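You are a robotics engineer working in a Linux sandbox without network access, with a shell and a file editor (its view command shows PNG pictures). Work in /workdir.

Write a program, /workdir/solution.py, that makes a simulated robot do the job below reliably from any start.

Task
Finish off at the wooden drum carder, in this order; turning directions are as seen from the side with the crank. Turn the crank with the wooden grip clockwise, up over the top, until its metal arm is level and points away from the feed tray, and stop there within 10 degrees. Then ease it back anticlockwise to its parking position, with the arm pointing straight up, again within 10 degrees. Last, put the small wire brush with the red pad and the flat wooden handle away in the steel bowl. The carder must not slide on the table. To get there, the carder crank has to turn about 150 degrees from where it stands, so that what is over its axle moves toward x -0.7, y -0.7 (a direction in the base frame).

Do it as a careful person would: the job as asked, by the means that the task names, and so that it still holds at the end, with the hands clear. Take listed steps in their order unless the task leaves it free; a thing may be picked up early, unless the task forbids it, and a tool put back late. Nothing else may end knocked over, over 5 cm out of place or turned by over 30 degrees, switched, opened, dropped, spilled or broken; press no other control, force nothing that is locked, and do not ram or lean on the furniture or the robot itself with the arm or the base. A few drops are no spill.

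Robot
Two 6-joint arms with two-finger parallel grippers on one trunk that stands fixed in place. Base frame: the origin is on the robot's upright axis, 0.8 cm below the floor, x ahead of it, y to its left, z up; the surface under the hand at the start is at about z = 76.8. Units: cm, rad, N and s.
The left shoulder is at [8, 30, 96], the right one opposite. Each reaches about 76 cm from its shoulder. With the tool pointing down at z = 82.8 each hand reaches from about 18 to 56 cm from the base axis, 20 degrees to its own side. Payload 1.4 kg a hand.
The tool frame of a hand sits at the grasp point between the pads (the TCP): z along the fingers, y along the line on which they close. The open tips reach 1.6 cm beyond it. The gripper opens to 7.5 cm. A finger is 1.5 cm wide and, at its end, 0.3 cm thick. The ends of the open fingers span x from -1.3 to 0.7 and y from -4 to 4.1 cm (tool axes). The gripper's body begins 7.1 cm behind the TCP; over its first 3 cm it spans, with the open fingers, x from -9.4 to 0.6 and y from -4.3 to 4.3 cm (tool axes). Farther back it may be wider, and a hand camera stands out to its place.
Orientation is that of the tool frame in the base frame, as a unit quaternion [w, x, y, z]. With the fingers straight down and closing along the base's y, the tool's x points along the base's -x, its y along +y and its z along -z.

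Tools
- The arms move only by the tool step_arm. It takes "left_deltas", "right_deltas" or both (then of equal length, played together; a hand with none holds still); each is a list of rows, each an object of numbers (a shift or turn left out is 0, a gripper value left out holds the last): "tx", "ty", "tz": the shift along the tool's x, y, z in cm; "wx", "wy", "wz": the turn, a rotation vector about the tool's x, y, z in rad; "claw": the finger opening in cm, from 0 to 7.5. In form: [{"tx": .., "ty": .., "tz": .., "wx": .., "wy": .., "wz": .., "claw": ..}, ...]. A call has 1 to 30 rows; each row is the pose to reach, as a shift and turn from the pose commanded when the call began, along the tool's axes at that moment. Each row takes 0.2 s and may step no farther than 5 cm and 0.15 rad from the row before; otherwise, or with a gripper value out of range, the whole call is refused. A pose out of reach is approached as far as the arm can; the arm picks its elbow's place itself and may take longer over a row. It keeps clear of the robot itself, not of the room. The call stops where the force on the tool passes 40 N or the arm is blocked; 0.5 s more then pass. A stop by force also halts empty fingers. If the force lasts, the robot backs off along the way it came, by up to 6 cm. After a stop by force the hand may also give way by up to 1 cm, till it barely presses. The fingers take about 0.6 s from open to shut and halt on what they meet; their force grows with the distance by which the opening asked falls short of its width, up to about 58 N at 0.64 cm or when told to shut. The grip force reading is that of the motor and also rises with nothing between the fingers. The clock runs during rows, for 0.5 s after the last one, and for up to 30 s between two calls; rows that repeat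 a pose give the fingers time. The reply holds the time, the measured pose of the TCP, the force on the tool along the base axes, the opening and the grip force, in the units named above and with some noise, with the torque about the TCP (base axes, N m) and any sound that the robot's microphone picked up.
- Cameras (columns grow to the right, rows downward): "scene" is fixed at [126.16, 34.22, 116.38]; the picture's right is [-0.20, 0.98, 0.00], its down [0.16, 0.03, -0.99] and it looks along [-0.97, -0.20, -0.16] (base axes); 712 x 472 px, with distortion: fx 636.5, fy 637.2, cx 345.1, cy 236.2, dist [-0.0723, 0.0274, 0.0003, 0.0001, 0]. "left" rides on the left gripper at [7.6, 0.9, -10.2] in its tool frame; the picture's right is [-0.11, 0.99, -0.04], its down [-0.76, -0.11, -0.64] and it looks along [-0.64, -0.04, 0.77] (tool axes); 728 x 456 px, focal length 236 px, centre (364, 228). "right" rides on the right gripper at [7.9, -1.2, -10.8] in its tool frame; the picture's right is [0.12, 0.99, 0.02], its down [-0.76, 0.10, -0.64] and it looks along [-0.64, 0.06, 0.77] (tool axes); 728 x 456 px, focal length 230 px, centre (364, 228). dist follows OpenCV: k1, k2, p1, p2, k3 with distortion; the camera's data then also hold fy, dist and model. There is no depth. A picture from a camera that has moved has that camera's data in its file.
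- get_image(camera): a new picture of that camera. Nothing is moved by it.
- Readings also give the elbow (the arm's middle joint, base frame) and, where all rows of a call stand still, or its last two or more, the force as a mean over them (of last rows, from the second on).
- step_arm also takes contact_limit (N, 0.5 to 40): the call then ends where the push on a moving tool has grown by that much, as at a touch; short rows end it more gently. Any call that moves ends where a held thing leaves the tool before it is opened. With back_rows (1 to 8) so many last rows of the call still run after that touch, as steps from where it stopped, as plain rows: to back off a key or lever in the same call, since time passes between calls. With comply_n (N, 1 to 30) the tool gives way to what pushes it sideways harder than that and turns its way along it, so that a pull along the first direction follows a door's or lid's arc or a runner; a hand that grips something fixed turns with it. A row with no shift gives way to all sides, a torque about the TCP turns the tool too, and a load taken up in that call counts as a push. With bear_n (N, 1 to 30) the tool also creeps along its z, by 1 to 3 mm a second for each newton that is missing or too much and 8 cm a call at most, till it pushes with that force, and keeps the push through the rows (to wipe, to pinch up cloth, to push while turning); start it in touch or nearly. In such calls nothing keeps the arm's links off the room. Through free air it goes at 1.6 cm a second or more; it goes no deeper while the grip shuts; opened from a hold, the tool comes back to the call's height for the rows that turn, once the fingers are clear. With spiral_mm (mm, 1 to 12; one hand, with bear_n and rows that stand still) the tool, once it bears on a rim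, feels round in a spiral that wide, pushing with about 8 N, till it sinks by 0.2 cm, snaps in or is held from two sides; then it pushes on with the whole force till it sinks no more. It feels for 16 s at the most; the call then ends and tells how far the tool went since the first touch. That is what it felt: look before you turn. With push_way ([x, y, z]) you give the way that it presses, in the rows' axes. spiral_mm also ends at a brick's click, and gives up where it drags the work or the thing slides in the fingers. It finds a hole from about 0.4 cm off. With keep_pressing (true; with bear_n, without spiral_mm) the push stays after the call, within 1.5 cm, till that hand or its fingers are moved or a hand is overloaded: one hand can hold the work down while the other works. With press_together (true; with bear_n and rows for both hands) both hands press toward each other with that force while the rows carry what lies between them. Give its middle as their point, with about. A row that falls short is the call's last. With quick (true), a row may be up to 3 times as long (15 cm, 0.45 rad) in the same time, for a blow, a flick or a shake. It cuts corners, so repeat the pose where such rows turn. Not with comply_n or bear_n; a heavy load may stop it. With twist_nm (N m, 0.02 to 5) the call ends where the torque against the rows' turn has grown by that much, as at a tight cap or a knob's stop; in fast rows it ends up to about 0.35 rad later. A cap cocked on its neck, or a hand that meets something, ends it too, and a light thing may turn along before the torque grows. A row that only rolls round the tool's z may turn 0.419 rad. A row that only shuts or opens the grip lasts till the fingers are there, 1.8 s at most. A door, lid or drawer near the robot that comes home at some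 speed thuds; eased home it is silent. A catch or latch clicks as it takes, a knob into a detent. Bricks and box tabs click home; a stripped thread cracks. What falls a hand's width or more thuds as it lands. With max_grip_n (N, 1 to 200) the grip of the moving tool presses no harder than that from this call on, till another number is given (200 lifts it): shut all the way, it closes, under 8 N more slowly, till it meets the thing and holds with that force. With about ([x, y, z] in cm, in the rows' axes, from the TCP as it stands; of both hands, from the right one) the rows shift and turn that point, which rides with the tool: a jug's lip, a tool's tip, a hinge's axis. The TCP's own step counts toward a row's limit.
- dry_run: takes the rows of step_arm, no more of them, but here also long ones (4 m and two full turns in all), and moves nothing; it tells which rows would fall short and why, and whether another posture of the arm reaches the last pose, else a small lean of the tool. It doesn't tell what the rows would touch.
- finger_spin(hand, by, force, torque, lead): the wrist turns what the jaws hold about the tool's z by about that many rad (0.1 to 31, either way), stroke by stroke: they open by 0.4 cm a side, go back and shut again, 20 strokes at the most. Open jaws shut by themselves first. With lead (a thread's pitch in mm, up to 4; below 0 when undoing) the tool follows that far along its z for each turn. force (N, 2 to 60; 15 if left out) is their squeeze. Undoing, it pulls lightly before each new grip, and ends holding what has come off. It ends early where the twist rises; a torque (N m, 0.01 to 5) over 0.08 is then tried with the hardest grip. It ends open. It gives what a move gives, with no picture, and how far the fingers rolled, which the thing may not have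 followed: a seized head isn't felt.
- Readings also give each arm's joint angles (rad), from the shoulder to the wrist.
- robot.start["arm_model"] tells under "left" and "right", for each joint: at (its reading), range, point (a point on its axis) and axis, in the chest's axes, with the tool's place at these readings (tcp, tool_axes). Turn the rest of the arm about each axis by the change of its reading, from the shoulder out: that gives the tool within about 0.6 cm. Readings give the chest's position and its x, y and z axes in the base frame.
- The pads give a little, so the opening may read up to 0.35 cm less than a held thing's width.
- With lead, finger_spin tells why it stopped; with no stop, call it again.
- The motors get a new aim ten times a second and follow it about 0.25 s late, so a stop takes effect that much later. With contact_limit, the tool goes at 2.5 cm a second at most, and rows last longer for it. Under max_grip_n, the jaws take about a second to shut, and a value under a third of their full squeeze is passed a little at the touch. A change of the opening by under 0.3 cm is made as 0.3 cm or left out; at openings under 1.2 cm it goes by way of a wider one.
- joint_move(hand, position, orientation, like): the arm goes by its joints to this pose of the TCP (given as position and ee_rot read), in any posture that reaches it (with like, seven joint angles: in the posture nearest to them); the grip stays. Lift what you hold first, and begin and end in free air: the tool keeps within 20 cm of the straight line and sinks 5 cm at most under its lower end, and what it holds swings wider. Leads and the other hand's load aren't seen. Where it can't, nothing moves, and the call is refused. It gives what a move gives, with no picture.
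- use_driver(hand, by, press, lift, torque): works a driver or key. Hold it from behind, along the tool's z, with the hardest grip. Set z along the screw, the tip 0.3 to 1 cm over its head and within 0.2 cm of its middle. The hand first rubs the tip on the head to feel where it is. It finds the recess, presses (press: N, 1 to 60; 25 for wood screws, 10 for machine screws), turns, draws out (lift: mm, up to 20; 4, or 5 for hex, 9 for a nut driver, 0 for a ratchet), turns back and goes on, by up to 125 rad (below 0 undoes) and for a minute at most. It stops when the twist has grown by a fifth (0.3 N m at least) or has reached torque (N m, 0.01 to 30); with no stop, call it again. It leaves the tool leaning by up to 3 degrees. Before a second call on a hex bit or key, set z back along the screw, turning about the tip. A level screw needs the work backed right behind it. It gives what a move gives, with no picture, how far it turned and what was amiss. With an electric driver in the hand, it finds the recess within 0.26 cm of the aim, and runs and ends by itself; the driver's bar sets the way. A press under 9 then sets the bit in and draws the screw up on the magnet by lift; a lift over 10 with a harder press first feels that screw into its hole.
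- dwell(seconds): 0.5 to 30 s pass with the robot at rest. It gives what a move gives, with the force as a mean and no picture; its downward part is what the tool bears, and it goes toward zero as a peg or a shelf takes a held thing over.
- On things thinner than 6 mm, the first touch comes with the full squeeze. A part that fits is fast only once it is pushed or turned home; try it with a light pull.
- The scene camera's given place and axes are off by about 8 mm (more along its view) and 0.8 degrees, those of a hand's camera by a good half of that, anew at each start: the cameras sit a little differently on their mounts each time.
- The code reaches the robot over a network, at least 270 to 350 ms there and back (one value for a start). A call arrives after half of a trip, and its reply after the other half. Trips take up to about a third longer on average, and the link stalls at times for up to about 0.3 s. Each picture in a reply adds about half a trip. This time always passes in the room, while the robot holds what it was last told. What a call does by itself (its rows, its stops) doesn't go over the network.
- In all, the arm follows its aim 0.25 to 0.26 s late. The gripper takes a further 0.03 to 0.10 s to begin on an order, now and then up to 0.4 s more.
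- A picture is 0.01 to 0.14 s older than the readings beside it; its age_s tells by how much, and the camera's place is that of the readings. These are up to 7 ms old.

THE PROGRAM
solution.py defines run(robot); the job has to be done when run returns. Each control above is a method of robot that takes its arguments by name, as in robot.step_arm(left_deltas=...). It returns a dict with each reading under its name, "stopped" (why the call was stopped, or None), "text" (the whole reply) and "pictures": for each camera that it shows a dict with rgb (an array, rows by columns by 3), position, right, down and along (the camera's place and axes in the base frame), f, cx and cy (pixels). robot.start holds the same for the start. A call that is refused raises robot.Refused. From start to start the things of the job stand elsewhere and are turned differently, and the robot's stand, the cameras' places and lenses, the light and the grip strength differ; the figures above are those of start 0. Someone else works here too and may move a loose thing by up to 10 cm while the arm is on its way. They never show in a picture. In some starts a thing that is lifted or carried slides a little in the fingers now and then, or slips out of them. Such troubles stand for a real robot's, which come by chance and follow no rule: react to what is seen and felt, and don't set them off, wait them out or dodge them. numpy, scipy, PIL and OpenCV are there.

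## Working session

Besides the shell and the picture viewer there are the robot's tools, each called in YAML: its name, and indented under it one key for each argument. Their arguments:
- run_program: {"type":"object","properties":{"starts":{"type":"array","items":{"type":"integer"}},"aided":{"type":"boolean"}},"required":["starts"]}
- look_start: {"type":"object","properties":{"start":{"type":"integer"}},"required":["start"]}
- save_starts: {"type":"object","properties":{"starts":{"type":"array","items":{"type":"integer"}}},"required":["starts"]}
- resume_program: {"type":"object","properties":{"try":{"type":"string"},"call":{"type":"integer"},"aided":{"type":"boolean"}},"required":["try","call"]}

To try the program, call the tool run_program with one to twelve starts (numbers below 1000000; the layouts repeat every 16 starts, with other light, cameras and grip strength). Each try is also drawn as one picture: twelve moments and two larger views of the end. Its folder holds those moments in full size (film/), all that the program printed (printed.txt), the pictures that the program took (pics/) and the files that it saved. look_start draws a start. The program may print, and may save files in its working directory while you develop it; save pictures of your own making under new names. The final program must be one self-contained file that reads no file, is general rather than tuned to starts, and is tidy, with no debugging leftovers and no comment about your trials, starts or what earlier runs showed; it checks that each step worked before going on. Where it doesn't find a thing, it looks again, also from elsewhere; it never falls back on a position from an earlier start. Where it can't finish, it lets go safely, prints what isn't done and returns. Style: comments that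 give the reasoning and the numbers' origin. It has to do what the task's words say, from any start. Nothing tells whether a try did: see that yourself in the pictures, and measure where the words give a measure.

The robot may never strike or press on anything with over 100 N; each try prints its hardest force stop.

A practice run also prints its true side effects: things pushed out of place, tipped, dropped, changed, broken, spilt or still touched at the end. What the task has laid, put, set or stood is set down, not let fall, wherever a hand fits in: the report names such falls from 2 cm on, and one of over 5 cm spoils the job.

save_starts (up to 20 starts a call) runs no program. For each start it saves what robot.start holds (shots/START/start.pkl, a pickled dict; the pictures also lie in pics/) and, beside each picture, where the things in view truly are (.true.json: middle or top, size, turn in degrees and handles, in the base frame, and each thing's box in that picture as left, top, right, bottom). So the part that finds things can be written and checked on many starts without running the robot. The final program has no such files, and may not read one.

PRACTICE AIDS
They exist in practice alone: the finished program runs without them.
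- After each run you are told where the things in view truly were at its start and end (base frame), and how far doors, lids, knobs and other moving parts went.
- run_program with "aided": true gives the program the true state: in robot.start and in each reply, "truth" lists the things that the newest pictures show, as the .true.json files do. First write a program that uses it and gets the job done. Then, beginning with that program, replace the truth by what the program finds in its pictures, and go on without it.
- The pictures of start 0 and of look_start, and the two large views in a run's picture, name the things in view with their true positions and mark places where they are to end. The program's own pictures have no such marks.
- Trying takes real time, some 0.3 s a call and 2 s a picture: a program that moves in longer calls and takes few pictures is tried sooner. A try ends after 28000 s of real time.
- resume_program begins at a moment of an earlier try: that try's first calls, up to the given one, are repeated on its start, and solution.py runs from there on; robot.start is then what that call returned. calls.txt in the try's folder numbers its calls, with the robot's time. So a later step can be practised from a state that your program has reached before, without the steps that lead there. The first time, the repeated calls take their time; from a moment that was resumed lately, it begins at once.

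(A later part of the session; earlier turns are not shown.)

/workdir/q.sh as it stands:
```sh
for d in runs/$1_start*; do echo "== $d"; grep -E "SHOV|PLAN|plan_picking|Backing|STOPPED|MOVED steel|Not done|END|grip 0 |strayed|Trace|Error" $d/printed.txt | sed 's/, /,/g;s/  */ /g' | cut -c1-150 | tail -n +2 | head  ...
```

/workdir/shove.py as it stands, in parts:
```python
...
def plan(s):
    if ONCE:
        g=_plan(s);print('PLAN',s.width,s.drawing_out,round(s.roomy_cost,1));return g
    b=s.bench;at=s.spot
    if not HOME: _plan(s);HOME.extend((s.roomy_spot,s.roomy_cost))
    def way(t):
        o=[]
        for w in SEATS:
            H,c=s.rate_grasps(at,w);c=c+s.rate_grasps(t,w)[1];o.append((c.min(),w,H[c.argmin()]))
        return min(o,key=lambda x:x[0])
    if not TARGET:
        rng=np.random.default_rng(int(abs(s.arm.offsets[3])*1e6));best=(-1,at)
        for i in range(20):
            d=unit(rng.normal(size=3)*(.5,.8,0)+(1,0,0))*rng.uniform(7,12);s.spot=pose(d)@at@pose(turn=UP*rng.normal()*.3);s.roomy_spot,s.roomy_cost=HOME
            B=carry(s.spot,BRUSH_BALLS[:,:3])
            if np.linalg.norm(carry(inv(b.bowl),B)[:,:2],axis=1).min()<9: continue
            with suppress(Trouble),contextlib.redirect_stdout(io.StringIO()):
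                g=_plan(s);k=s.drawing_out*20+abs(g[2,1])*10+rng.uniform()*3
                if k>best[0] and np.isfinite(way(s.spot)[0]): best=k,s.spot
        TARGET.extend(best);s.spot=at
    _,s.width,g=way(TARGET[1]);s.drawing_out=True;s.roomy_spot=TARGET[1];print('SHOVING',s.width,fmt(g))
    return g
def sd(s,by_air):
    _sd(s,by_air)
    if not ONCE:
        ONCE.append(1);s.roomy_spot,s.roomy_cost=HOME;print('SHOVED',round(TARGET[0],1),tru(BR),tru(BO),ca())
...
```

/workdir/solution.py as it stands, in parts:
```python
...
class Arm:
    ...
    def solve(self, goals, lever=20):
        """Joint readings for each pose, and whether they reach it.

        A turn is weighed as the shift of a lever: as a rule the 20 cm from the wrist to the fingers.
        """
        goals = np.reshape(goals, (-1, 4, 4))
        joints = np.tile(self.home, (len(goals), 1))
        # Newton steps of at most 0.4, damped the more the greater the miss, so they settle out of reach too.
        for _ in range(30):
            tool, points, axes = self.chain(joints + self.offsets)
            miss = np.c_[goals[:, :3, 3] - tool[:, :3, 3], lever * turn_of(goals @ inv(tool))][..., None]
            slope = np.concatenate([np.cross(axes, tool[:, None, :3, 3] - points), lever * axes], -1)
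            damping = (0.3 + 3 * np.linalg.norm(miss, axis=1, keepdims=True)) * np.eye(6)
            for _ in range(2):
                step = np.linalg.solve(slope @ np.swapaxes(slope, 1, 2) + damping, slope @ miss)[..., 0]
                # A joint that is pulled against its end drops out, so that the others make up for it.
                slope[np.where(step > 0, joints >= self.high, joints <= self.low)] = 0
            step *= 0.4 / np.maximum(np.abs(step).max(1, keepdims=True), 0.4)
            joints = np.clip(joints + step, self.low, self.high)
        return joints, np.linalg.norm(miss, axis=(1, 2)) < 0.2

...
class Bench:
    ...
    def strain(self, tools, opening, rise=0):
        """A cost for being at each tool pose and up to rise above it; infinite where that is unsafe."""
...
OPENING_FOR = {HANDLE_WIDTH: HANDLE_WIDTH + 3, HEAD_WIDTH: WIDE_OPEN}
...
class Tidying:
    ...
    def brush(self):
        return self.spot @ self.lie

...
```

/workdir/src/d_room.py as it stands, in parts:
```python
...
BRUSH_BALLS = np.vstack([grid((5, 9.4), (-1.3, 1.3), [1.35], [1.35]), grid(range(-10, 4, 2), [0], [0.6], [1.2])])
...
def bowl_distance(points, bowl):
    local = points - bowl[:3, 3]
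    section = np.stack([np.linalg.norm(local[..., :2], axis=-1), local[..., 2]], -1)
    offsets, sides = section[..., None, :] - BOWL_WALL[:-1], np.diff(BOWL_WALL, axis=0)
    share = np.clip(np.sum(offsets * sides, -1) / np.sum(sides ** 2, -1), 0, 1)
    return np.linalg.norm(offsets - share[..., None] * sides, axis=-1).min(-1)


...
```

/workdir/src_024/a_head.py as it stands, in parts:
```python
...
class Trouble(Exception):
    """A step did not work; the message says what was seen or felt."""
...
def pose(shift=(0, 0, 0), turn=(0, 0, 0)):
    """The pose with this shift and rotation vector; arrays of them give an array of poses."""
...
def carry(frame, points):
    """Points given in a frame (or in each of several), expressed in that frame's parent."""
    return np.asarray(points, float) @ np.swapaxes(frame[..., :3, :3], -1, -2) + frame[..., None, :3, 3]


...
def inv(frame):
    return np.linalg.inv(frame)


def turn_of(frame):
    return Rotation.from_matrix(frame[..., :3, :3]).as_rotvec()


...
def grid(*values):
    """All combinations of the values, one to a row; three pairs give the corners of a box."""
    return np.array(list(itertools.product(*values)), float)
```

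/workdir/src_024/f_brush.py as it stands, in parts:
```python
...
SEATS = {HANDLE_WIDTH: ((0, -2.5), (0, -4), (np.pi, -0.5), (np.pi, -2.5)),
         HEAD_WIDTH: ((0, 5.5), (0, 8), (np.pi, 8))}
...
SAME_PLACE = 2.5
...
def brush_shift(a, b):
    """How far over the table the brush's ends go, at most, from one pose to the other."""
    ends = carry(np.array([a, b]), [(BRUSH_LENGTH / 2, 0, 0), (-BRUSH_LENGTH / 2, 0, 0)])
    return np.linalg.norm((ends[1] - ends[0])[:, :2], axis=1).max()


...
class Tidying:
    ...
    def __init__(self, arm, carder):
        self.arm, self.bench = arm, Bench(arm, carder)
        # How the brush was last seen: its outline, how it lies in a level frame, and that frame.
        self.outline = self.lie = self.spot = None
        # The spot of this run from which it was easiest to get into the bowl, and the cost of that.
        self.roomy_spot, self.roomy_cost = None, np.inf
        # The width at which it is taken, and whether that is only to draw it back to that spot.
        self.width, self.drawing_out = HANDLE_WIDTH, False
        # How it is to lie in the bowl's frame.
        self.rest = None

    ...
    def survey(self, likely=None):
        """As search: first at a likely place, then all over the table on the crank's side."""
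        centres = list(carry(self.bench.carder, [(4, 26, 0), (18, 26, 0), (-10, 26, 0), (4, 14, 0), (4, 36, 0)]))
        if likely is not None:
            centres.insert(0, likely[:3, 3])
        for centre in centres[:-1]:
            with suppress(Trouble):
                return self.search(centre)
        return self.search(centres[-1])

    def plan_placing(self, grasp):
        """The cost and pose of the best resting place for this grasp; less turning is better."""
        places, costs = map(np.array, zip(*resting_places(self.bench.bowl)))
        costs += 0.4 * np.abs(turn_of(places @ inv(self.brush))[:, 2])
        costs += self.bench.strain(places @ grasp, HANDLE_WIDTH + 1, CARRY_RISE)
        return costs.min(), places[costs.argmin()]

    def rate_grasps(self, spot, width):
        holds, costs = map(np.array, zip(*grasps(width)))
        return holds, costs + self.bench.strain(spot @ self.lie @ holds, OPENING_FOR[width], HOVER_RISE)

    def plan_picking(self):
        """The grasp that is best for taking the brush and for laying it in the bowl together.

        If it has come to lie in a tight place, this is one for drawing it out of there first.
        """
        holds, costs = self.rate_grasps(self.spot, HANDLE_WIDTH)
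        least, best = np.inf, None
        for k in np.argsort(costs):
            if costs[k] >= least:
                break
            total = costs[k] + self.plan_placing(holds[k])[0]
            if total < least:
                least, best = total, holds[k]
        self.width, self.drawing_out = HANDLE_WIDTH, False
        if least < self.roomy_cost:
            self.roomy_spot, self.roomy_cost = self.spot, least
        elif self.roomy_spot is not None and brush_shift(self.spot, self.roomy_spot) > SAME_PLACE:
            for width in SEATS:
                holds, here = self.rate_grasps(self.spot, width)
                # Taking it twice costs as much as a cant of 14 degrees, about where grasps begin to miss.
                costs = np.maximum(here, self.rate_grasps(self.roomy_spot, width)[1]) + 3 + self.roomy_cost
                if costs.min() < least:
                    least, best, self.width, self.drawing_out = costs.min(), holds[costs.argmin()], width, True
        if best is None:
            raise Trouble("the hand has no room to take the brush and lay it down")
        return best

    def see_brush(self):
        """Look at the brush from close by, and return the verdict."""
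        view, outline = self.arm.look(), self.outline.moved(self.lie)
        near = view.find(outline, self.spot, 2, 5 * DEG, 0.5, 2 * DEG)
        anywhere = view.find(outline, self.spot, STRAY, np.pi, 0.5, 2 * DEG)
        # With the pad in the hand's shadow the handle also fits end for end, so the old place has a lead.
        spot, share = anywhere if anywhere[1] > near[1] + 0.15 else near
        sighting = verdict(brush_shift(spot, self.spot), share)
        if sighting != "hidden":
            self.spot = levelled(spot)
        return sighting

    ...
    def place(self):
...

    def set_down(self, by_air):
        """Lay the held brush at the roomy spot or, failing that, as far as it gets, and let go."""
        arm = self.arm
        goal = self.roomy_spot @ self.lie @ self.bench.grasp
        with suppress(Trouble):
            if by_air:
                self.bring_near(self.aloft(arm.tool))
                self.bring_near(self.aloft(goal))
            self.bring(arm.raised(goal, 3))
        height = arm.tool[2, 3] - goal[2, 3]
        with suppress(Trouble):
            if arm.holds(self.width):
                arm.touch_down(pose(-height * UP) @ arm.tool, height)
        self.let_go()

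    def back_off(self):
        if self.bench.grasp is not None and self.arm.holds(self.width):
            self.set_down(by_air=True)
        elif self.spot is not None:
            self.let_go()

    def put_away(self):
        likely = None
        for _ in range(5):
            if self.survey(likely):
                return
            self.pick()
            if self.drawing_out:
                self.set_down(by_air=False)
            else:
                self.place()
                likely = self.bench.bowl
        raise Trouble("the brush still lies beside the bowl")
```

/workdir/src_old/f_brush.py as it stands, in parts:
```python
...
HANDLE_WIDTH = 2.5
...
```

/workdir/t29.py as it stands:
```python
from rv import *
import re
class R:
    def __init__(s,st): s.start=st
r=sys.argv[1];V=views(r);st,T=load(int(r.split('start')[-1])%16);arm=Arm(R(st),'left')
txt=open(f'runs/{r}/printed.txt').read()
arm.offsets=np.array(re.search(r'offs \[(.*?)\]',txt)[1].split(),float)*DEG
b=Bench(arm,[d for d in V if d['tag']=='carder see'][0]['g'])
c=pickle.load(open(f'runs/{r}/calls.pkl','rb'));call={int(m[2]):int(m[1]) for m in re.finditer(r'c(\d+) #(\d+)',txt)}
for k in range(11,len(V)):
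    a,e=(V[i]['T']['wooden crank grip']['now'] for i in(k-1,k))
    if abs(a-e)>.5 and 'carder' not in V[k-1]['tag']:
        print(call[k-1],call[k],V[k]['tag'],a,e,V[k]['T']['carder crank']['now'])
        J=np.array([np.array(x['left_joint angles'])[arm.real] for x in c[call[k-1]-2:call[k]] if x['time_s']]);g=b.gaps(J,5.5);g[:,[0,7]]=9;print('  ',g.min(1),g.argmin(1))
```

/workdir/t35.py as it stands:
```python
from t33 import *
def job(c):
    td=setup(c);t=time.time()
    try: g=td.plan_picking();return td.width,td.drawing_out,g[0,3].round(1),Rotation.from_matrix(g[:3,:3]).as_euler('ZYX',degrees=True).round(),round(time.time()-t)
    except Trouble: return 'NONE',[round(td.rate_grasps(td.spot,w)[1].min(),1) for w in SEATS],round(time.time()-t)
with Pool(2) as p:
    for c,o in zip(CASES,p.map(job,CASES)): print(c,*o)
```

```bash
cd /workdir && export OMP_NUM_THREADS=1 && cat > ed2.py <<'E'
def sub(p,*pairs):
    s=open(p).read()
    for a,b in zip(pairs[::2],pairs[1::2]):
        if isinstance(a,tuple):
            i=s.index(a[0]);j=s.index(a[1],i) if a[1] else len(s);s=s[:i]+b+s[j:]
        else:
            assert s.count(a)==1,(a,s.count(a));s=s.replace(a,b)
    open(p,'w').write(s)
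E
python3 - <<'E'
from ed2 import sub
sub('src/f_brush.py',
('        # The width at which it is taken','        # How it is to lie'),
'''        # The width at which it is taken and, if it cannot go straight to the bowl, where it goes first.
        self.width, self.stopover = HANDLE_WIDTH, None
''',
('    def plan_picking(self):','    def see_brush(self):'),
'''    def direct_plans(self):
        """Costs and grasps for taking the brush and laying it in the bowl, as far as they can be best."""
        holds, costs = self.rate_grasps(self.spot, HANDLE_WIDTH)
        least = np.inf
        for k in np.argsort(costs):
            if costs[k] >= least:
                break
            total = costs[k] + self.plan_placing(holds[k])[0]
            least = min(least, total)
            yield total, holds[k], HANDLE_WIDTH, None

    def stopover_plans(self):
        """Costs and grasps for drawing it back to the roomy spot, or part of that way and turn."""
        way = inv(self.spot) @ self.roomy_spot
        for width in SEATS:
            holds, taking = self.rate_grasps(self.spot, width)
            for gone, turned in grid((1, 0.5), (1, 0.5, 0)):
                stop = self.spot @ pose(gone * way[:3, 3], turned * turn_of(way))
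                room = bowl_distance(carry(stop, BRUSH_BALLS[:, :3]), self.bench.bowl) - BRUSH_BALLS[:, 3]
                if brush_shift(stop, self.spot) > SAME_PLACE and room.min() > 1:
                    costs = np.maximum(taking, self.rate_grasps(stop, width)[1])
                    # Taking it twice costs as much as a cant of 14 degrees, where the upper finger
                    # only just reaches the handle's widest line.
                    total = costs.min() + 3 + brush_shift(stop, self.roomy_spot) + self.roomy_cost
                    yield total, holds[costs.argmin()], width, stop

    def plan_picking(self):
        """Choose the cheapest plan for the brush as it lies, and return its grasp."""
        plans = [(np.inf, None, HANDLE_WIDTH, None), *self.direct_plans()]
        least = min(plan[0] for plan in plans)
        if least < self.roomy_cost:
            self.roomy_spot, self.roomy_cost = self.spot, least
        elif self.roomy_spot is not None:
            plans += self.stopover_plans()
        _, grasp, self.width, self.stopover = min(plans, key=lambda plan: plan[0])
        if grasp is None:
            raise Trouble("the hand has no room to take the brush and lay it down")
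        return grasp

''',
('    def set_down(self, by_air):','        with suppress(Trouble):\n            if by_air'),
'''    def set_down(self, spot, by_air):
        """Lay the held brush at this spot or, failing that, as far as it gets, and let go."""
        arm = self.arm
        goal = spot @ self.lie @ self.bench.grasp
''',
'self.set_down(by_air=True)','self.set_down(self.roomy_spot, by_air=True)',
'''            if self.drawing_out:
                self.set_down(by_air=False)
            else:
                self.place()
                likely = self.bench.bowl
''','''            if self.stopover is None:
                self.place()
                likely = self.bench.bowl
            else:
                self.set_down(self.stopover, by_air=False)
''')
E
sed -i 's/td.drawing_out,/td.stopover is not None and round(brush_shift(td.stopover,td.roomy_spot)),/' t35.py; python3 t35.py | sed 's/np.float64//g'
```

```text
(0, 3, 21, -91) 5.3 9 4.3 [172.  34. 165.] 2
(1, 5, 13, 156) 5.3 11 7.9 [-179.   -8.  174.] 1
(1, -5, 10, -148) 5.3 0 4.3 [168.  33. 158.] 1
(1, 7, 23, 121) NONE [(inf), (28.8)] 1
(1, 6, 18, 123) 5.3 14 8.8 [ -8.  18. 155.] 1
(1, 6, 33, 179) 5.3 0 5.4 [ 179.   -8. -174.] 1
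(2, 0, 17, -136) 2.5 False -3.3 [176.  20. 167.] 1
(2, -1, 17, -129) 2.5 False -3.3 [178.  20. 174.] 1
(3, 3, 22, -115) 5.3 0 4.7 [172.  18. 155.] 1
(4, 2, 11, -126) 2.5 False -3.7 [180.  35. 180.] 1
(5, 6, 27, -122) 5.3 5 5.2 [180.   0. 162.] 1
(5, 3, 14, -122) NONE [(inf), (inf)] 1
(5, 4, 26, -127) 5.3 9 5.2 [180.   0. 162.] 1
(5, -3, 11, -135) 5.3 0 4.3 [164.  32. 151.] 1
(5, 3, 14, -155) 2.5 False -3.1 [176.   9. 156.] 1
(6, 2, 22, -114) 2.5 False -2.8 [-180.    0.  168.] 1
(7, 1, 19, -128) 2.5 False -2.8 [180.   0. 156.] 1
(8, 1, 20, 179) 2.5 False -2.6 [-178.   -8.  162.] 1
(8, -4, 11, -143) NONE [(inf), (inf)] 1
(8, 0, 22, 139) 5.3 5 8.8 [   4.   20. -167.] 1
(8, 1, 18, -124) NONE [(inf), (inf)] 1
(9, 7, 10, -161) NONE [(inf), (inf)] 1
(10, 3, 12, -144) 2.5 0 -4.8 [178.  20. 174.] 1
(10, 0, 13, 155) 5.3 0 5.2 [-180.    0.  168.] 1
(12, 0, 15, -138) 2.5 3 -4.8 [176.  20. 167.] 2
(13, 6, 19, 116) 5.3 9 9.2 [-12.  33. 158.] 1
(14, 6, 25, 133) 5.3 8 8.8 [ -4.  20. 167.] 1
(14, 6, 30, 93) 5.3 19 9.2 [ -0.  35. 180.] 1
(15, 2, 20, -82) 2.5 False -3.3 [174.  19. 161.] 1
(15, -1, 10, 178) 5.3 0 8.8 [   6.   19. -161.] 1
```

```bash
cd /workdir && python3 - <<'E'
from ed2 import sub
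sub('shove.py',"print('PLAN',s.width,s.drawing_out,round(s.roomy_cost,1))","print('PLAN',s.width,s.stopover is not None and round(brush_shift(s.stopover,s.roomy_spot)),round(s.roomy_cost,1),s.bench.strain((s.brush@g)[None],OPENING_FOR[s.width],10))",
"k=s.drawing_out*20+abs(g[2,1])*10+rng.uniform()*3","k=(s.stopover is not None)*10+abs(g[2,1])*10+rng.uniform()*3+b.strain((s.brush@g)[None],OPENING_FOR[s.width],10)[0]",
"rng.normal()*.3)","(rng.normal()*.5+.3))","range(20)","range(30)",
"s.drawing_out=True;s.roomy_spot=TARGET[1];","s.stopover=TARGET[1];",
"def sd(s,by_air):\n    _sd(s,by_air)","def sd(s,spot,by_air):\n    _sd(s,spot,by_air)")
E
cat src/*.py harness.py shove.py > solution.py; awk 'length>120' src/*.py
```

```text
(no output)
```

run_program:
  starts: [80,66,67,85,71,78]
  aided: true

```text
start 80: the program ran to its end; ended at 331 s after 170 calls; force stops 0; side effects: none; picture: runs/025_start80/film.png
truly, at the start (base frame, cm): carder crank middle [66.7, -0.7, 91.6], turned to -100.0 degrees (shut 0.0, open 360.0); wire flick brush middle [42.2, 8.6, 78.1], turned -148.0 degrees; steel mixing bowl middle [58.2, 26.3, 81.5], turned -148.0 degrees; doffer pin middle [33.0, -39.5, 77.7], turned 10.0 degrees; white packing brush middle [55.0, -29.8, 79.6], turned -60.0 degrees; flat screwdriver middle [26.7, -55.5, 78.4], turned 4.0 degrees; wooden crank grip middle [66.0, 6.9, 94.5], turned to -0.0 degrees (shut 0.0, open 360.0); carding drum middle [75.6, -11.8, 90.3], turned to -100.0 degrees (shut 0.0, open 360.0)
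truly, at the end (base frame, cm): carder crank middle [65.1, -2.4, 92.9], turned to -38.3 degrees (shut 0.0, open 360.0); wire flick brush middle [62.5, 28.3, 84.6], turned -154.0 degrees; steel mixing bowl middle [58.2, 26.3, 81.5], turned -149.0 degrees; wooden crank grip middle [60.9, 1.4, 98.8], turned to -65.0 degrees (shut 0.0, open 360.0); doffer pin middle [33.0, -39.5, 77.7], turned 10.0 degrees; flat screwdriver middle [26.7, -55.5, 78.4], turned 4.0 degrees; carding drum middle [75.6, -11.8, 90.4], turned to -38.3 degrees (shut 0.0, open 360.0); sponge middle [5.0, -76.0, 92.2]; white packing brush middle [55.0, -29.8, 79.6], turned -60.0 degrees; drum carder middle [85.7, -2.2, 88.6], turned -133.0 degrees; small carding roller middle [89.0, -3.3, 91.4], turned to 10.3 degrees (shut 0.0, open 360.0)
truly, parts that move: carder crank turns from 0 (shut) to 360 (open) degrees: -100 at the start, -100.1 to 51.6 on the way, -38.3 at the end; wooden crank grip turns from 0 (shut) to 360 (open) degrees: -0 at the start, -152.6 to -0 on the way, -65 at the end; carding drum turns from 0 (shut) to 360 (open) degrees: -100 at the start, -100.1 to 51.6 on the way, -38.3 at the end; small carding roller turns from 0 (shut) to 360 (open) degrees: 26.8 at the start, -13.8 to 26.8 on the way, 10.3 at the end

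start 66: the program ran to its end; ended at 289 s after 150 calls; force stops 0; side effects: none; picture: runs/025_start66/film.png
truly, at the start (base frame, cm): carder crank middle [67.7, -11.3, 90.7], turned to -100.0 degrees (shut 0.0, open 360.0); wire flick brush middle [43.0, 1.4, 77.3], turned -119.0 degrees; steel mixing bowl middle [60.6, 14.6, 80.6], turned -155.0 degrees; doffer pin middle [38.7, -45.4, 76.8], turned 0.0 degrees; white packing brush middle [54.3, -38.6, 78.7], turned -70.0 degrees; carding drum middle [75.5, -23.2, 89.4], turned to -100.0 degrees (shut 0.0, open 360.0); wooden crank grip middle [67.8, -3.6, 93.7], turned to -0.0 degrees (shut 0.0, open 360.0); flat screwdriver middle [15.2, -62.2, 77.6], turned -117.0 degrees
truly, at the end (base frame, cm): carder crank middle [66.0, -12.8, 92.0], turned to -38.7 degrees (shut 0.0, open 360.0); wire flick brush middle [60.9, 10.1, 83.7], turned 93.0 degrees; steel mixing bowl middle [60.6, 14.8, 80.6], turned -159.0 degrees; wooden crank grip middle [62.1, -8.7, 97.9], turned to -65.1 degrees (shut 0.0, open 360.0); doffer pin middle [38.7, -45.4, 76.8], turned 0.0 degrees; flat screwdriver middle [15.2, -62.2, 77.6], turned -117.0 degrees; carding drum middle [75.5, -23.2, 89.5], turned to -38.7 degrees (shut 0.0, open 360.0); white packing brush middle [54.3, -38.6, 78.7], turned -70.0 degrees; drum carder middle [86.5, -14.6, 87.7], turned -138.0 degrees; small carding roller middle [89.7, -16.0, 90.5], turned to 10.4 degrees (shut 0.0, open 360.0); sponge middle [-0.8, -80.5, 91.4]
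truly, parts that move: carder crank turns from 0 (shut) to 360 (open) degrees: -100 at the start, -100 to 49 on the way, -38.7 at the end; carding drum turns from 0 (shut) to 360 (open) degrees: -100 at the start, -100 to 49 on the way, -38.7 at the end; wooden crank grip turns from 0 (shut) to 360 (open) degrees: -0 at the start, -149.5 to -0 on the way, -65.1 at the end; small carding roller turns from 0 (shut) to 360 (open) degrees: 26.8 at the start, -13.2 to 26.8 on the way, 10.4 at the end

start 67: the program ran to its end; ended at 311 s after 162 calls; force stops 0; side effects: none; picture: runs/025_start67/film.png
truly, at the start (base frame, cm): carder crank middle [58.7, -11.9, 91.3], turned to -100.0 degrees (shut 0.0, open 360.0); wire flick brush middle [33.7, -2.2, 77.8], turned -122.0 degrees; steel mixing bowl middle [48.3, 14.3, 81.2], turned -145.0 degrees; white packing brush middle [46.9, -39.8, 79.2], turned -28.0 degrees; doffer pin middle [30.3, -48.7, 77.4], turned -2.0 degrees; carding drum middle [67.9, -22.7, 89.9], turned to -100.0 degrees (shut 0.0, open 360.0); wooden crank grip middle [57.7, -4.3, 94.2], turned to -0.0 degrees (shut 0.0, open 360.0); drum carder middle [77.7, -12.8, 88.2], turned -131.0 degrees; small carding roller middle [81.1, -13.7, 91.0], turned to 26.8 degrees (shut 0.0, open 360.0)
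truly, at the end (base frame, cm): carder crank middle [57.1, -13.7, 92.5], turned to -37.7 degrees (shut 0.0, open 360.0); wire flick brush middle [50.5, 18.1, 84.2], turned -120.0 degrees; steel mixing bowl middle [48.2, 14.2, 81.2], turned -144.0 degrees; wooden crank grip middle [52.7, -10.1, 98.5], turned to -64.5 degrees (shut 0.0, open 360.0); doffer pin middle [30.3, -48.7, 77.4], turned -2.0 degrees; flat screwdriver middle [19.7, -69.7, 78.0], turned -1.0 degrees; white packing brush middle [46.9, -39.8, 79.2], turned -28.0 degrees; carding drum middle [67.9, -22.7, 90.1], turned to -37.7 degrees (shut 0.0, open 360.0); drum carder middle [77.7, -12.8, 88.2], turned -131.0 degrees; small carding roller middle [81.1, -13.7, 91.0], turned to 10.1 degrees (shut 0.0, open 360.0)
truly, parts that move: carder crank turns from 0 (shut) to 360 (open) degrees: -100 at the start, -100.2 to 48.7 on the way, -37.7 at the end; carding drum turns from 0 (shut) to 360 (open) degrees: -100 at the start, -100.2 to 48.7 on the way, -37.7 at the end; wooden crank grip turns from 0 (shut) to 360 (open) degrees: -0 at the start, -149.3 to -0 on the way, -64.5 at the end; small carding roller turns from 0 (shut) to 360 (open) degrees: 26.8 at the start, -13.1 to 26.9 on the way, 10.1 at the end

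start 85: the program ran to its end; ended at 355 s after 200 calls; force stops 0; side effects: none; picture: runs/025_start85/film.png
truly, at the start (base frame, cm): carder crank middle [56.5, -21.4, 90.6], turned to -100.0 degrees (shut 0.0, open 360.0); wire flick brush middle [33.1, -9.3, 77.1], turned -137.0 degrees; steel mixing bowl middle [51.8, 5.2, 80.5], turned -154.0 degrees; wooden crank grip middle [56.9, -13.8, 93.5], turned to -0.0 degrees (shut 0.0, open 360.0); white packing brush middle [39.9, -47.7, 78.5], turned -49.0 degrees; carding drum middle [63.8, -33.6, 89.3], turned to -100.0 degrees (shut 0.0, open 360.0); idler pulley middle [65.2, -50.4, 89.3], turned to 95.9 degrees (shut 0.0, open 360.0); drum carder middle [75.1, -25.5, 87.5], turned -141.0 degrees; small carding roller middle [78.3, -27.0, 90.3], turned to 26.8 degrees (shut 0.0, open 360.0)
truly, at the end (base frame, cm): carder crank middle [54.7, -22.9, 91.9], turned to -38.4 degrees (shut 0.0, open 360.0); wire flick brush middle [55.1, 8.2, 83.5], turned -136.0 degrees; steel mixing bowl middle [51.8, 5.0, 80.5], turned -150.0 degrees; wooden crank grip middle [51.0, -18.6, 97.8], turned to -64.4 degrees (shut 0.0, open 360.0); doffer pin middle [27.7, -61.5, 76.6], turned -32.0 degrees; white packing brush middle [39.9, -47.7, 78.5], turned -49.0 degrees; flat screwdriver middle [9.9, -62.3, 77.3], turned -107.0 degrees; carding drum middle [63.7, -33.6, 89.4], turned to -38.4 degrees (shut 0.0, open 360.0); idler pulley middle [65.2, -50.4, 89.3], turned to 36.9 degrees (shut 0.0, open 360.0); drum carder middle [75.1, -25.5, 87.5], turned -141.0 degrees; small carding roller middle [78.3, -27.0, 90.3], turned to 10.3 degrees (shut 0.0, open 360.0)
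truly, parts that move: carder crank turns from 0 (shut) to 360 (open) degrees: -100 at the start, -100.2 to 49.9 on the way, -38.4 at the end; wooden crank grip turns from 0 (shut) to 360 (open) degrees: -0 at the start, -150.3 to -0 on the way, -64.4 at the end; carding drum turns from 0 (shut) to 360 (open) degrees: -100 at the start, -100.2 to 49.9 on the way, -38.4 at the end; idler pulley turns from 0 (shut) to 360 (open) degrees: 95.9 at the start, -47.8 to 96.1 on the way, 36.9 at the end; small carding roller turns from 0 (shut) to 360 (open) degrees: 26.8 at the start, -13.4 to 26.9 on the way, 10.3 at the end

start 71: the program ran to its end; ended at 336 s after 175 calls; force stops 0; side effects: none; picture: runs/025_start71/film.png
truly, at the start (base frame, cm): carder crank middle [65.7, -13.6, 90.5], turned to -100.0 degrees (shut 0.0, open 360.0); wire flick brush middle [41.3, 0.5, 77.0], turned -131.0 degrees; steel mixing bowl middle [60.5, 13.7, 80.4], turned -130.0 degrees; doffer pin middle [28.4, -49.1, 76.6], turned -111.0 degrees; white packing brush middle [50.8, -39.0, 78.4], turned -39.0 degrees; carding drum middle [73.0, -25.8, 89.2], turned to -100.0 degrees (shut 0.0, open 360.0); wooden crank grip middle [66.1, -6.0, 93.4], turned to -0.0 degrees (shut 0.0, open 360.0); flat screwdriver middle [12.8, -56.1, 77.1], turned -119.0 degrees
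truly, at the end (base frame, cm): carder crank middle [63.9, -15.1, 91.8], turned to -37.9 degrees (shut 0.0, open 360.0); wire flick brush middle [62.9, 17.8, 83.4], turned -121.0 degrees; steel mixing bowl middle [60.4, 13.8, 80.4], turned -132.0 degrees; wooden crank grip middle [60.1, -10.8, 97.7], turned to -64.9 degrees (shut 0.0, open 360.0); doffer pin middle [28.4, -49.1, 76.6], turned -111.0 degrees; flat screwdriver middle [12.8, -56.1, 77.1], turned -119.0 degrees; white packing brush middle [50.8, -39.0, 78.4], turned -39.0 degrees; carding drum middle [72.9, -25.8, 89.3], turned to -37.9 degrees (shut 0.0, open 360.0); drum carder middle [84.3, -17.7, 87.4], turned -141.0 degrees; small carding roller middle [87.5, -19.2, 90.2], turned to 10.2 degrees (shut 0.0, open 360.0)
truly, parts that move: carder crank turns from 0 (shut) to 360 (open) degrees: -100 at the start, -100 to 49.6 on the way, -37.9 at the end; carding drum turns from 0 (shut) to 360 (open) degrees: -100 at the start, -100 to 49.6 on the way, -37.9 at the end; wooden crank grip turns from 0 (shut) to 360 (open) degrees: -0 at the start, -150.2 to -0 on the way, -64.9 at the end; small carding roller turns from 0 (shut) to 360 (open) degrees: 26.8 at the start, -13.3 to 26.8 on the way, 10.2 at the end

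start 78: the program ran to its end; ended at 345 s after 184 calls; force stops 0; side effects: none; picture: runs/025_start78/film.png
truly, at the start (base frame, cm): carder crank middle [62.5, -16.2, 91.7], turned to -100.0 degrees (shut 0.0, open 360.0); wire flick brush middle [38.0, -5.4, 78.3], turned -148.0 degrees; steel mixing bowl middle [55.2, 10.8, 81.6], turned -144.0 degrees; white packing brush middle [50.0, -43.9, 79.7], turned -24.0 degrees; doffer pin middle [39.3, -54.6, 77.8], turned -7.0 degrees; wooden crank grip middle [62.1, -8.6, 94.7], turned to -0.0 degrees (shut 0.0, open 360.0); carding drum middle [71.1, -27.6, 90.4], turned to -100.0 degrees (shut 0.0, open 360.0); idler pulley middle [74.4, -44.1, 90.4], turned to 95.9 degrees (shut 0.0, open 360.0); drum carder middle [81.5, -18.3, 88.7], turned -134.0 degrees
truly, at the end (base frame, cm): carder crank middle [60.9, -17.9, 93.0], turned to -38.6 degrees (shut 0.0, open 360.0); wire flick brush middle [57.6, 14.7, 84.7], turned -121.0 degrees; steel mixing bowl middle [55.2, 10.7, 81.6], turned -143.0 degrees; wooden crank grip middle [56.8, -14.0, 98.9], turned to -64.2 degrees (shut 0.0, open 360.0); doffer pin middle [39.3, -54.6, 77.8], turned -7.0 degrees; white packing brush middle [50.0, -43.9, 79.7], turned -24.0 degrees; flat screwdriver middle [17.9, -73.6, 78.6], turned -85.0 degrees; carding drum middle [71.1, -27.6, 90.5], turned to -38.6 degrees (shut 0.0, open 360.0); drum carder middle [81.5, -18.3, 88.7], turned -134.0 degrees; small carding roller middle [84.8, -19.4, 91.5], turned to 10.4 degrees (shut 0.0, open 360.0)
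truly, parts that move: carder crank turns from 0 (shut) to 360 (open) degrees: -100 at the start, -100.1 to 49.1 on the way, -38.6 at the end; wooden crank grip turns from 0 (shut) to 360 (open) degrees: -0 at the start, -149.5 to -0 on the way, -64.2 at the end; carding drum turns from 0 (shut) to 360 (open) degrees: -100 at the start, -100.1 to 49.1 on the way, -38.6 at the end; idler pulley turns from 0 (shut) to 360 (open) degrees: 95.9 at the start, -47.1 to 96 on the way, 37 at the end; small carding roller turns from 0 (shut) to 360 (open) degrees: 26.8 at the start, -13.2 to 26.8 on the way, 10.4 at the end
```

```bash
cd /workdir && export OMP_NUM_THREADS=1 && sh q.sh 025 | grep -v "SHOVING\|^END"; cp -r src src_025; cat src/*.py > solution.py; python3 -m pyflakes solution.py 2>&1 | head; python3 -m pycodestyle --max-line-length=120 solution.py 2>&1 | head -5; wc -l solution.py; grep -n -i "start [0-9]\|trial\|debug\|truth\|pickle\|open(" solution.py
```

```text
== runs/025_start66
c65 plan_picking [-2.8 0. 1.7][180. 0. 180.]
c79 grip 0 -> 2.52 TRUE [43.1,1.3,77.3] -119.0 0
SHOVED 30.3 TRUE [54.5,-1.0,77.3] -81.0 0 TRUE [60.6,14.6,80.6] -155.0 0 -1.3
c94 plan_picking [-4.3 -0.5 1.6][180. 0. 162.]
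PLAN 2.5 0 2.9 [2.63]
c100 plan_picking [-2.8 -0.2 1.7][180. 0. 174.]
PLAN 2.5 False 2.9 [2.01]
c122 grip 0 -> 2.34 TRUE [48.8,2.9,77.5] -82.0 5
== runs/025_start67
c59 plan_picking [-2.6 0. 1.7][180. -8. 180.]
c76 grip 0 -> 5.02 TRUE [34.0,-2.4,77.9] -122.0 3
SHOVED 16.9 TRUE [41.1,6.8,77.8] -73.0 0 TRUE [48.3,14.3,81.2] -145.0 0 -2.3
c84 plan_picking [ 5.2 -0.5 1.6][180. 0. 162.]
PLAN 5.3 0 1.2 [2.28]
c102 grip 0 -> 4.91 TRUE [41.7,6.9,78.1] -73.0 5
c110 plan_picking [-2.6 0. 1.7][180. -8. 180.]
PLAN 2.5 False 1.2 [0.11]
c130 grip 0 -> 2.32 TRUE [34.3,-1.8,77.8] -124.0 0
== runs/025_start71
c61 plan_picking [-2.8 0. 1.7][180. 0. 180.]
c84 grip 0 -> 5.18 TRUE [41.2,7.9,77.1] -132.0 1
SHOVED 16.0 TRUE [51.2,5.1,77.0] -93.0 0 TRUE [60.5,13.7,80.4] -130.0 0 -2.1
c103 plan_picking [ 5.2 -0.5 1.6][180. 0. 162.]
PLAN 5.3 0 3.9 [1.88]
c121 grip 0 -> 4.87 TRUE [51.9,5.0,77.4] -93.0 8
c128 plan_picking [-2.8 -0.3 1.7][-180. 0. 168.]
PLAN 2.5 False 3.9 [0.26]
c146 grip 0 -> 2.38 TRUE [41.4,1.2,77.3] -132.0 6
== runs/025_start78
c63 plan_picking [-2.8 0. 1.7][180. 0. 180.]
c83 grip 0 -> 5.12 TRUE [38.2,-5.6,78.3] -147.0 0
SHOVED 16.3 TRUE [49.6,-10.0,78.3] -170.0 0 TRUE [55.2,10.8,81.6] -144.0 0 -1.4
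c102 plan_picking [ 0.7 -0.1 1.2][ 4. 35. -173.]
PLAN 2.5 0 1.3 [2.12]
c122 grip 0 -> 2.35 TRUE [49.7,-9.9,78.4] -170.0 2
c133 plan_picking [-2.8 0. 1.7][180. 0. 180.]
PLAN 2.5 False 1.3 [0.7]
c154 grip 0 -> 2.33 TRUE [39.6,-5.2,78.3] -152.0 0
== runs/025_start80
c62 plan_picking [-2.6 0. 1.7][180. -8. 180.]
c80 grip 0 -> 5.15 TRUE [42.8,8.0,78.2] -145.0 0
SHOVED 14.9 TRUE [48.8,4.7,78.1] -160.0 0 TRUE [58.2,26.3,81.5] -148.0 0 -1.7
c97 plan_picking [8.2 0. 1.7][180. -16. 180.]
PLAN 5.3 0 3.0 [1.91]
c115 grip 0 -> 5.14 TRUE [49.5,3.4,78.2] -161.0 0
c126 plan_picking [-0.4 0.2 1.7][ 1. -8. 174.]
PLAN 2.5 False 3.0 [2.07]
c144 grip 0 -> 2.32 TRUE [43.8,8.3,78.3] -152.0 4
== runs/025_start85
c62 plan_picking [-2.6 0. 1.7][180. -8. 180.]
c82 grip 0 -> 2.33 TRUE [33.3,-9.6,77.1] -137.0 0
SHOVED 14.3 TRUE [40.7,-14.6,77.1] -178.0 0 TRUE [51.8,5.2,80.5] -154.0 0 -1.6
c101 plan_picking [-1.3 -0. 1.2][ -0. 35. 180.]
PLAN 2.5 0 1.2 [0.35]
c127 grip 0 -> 2.33 TRUE [40.7,-15.1,77.1] -179.0 0
c146 plan_picking [-2.8 0. 1.7][180. 0. 180.]
PLAN 2.5 False 0.7 [0.]
c168 grip 0 -> 2.32 TRUE [32.8,-10.5,77.1] -137.0 0
python3.13: No module named pyflakes
python3.13: No module named pycodestyle
1179 solution.py
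```

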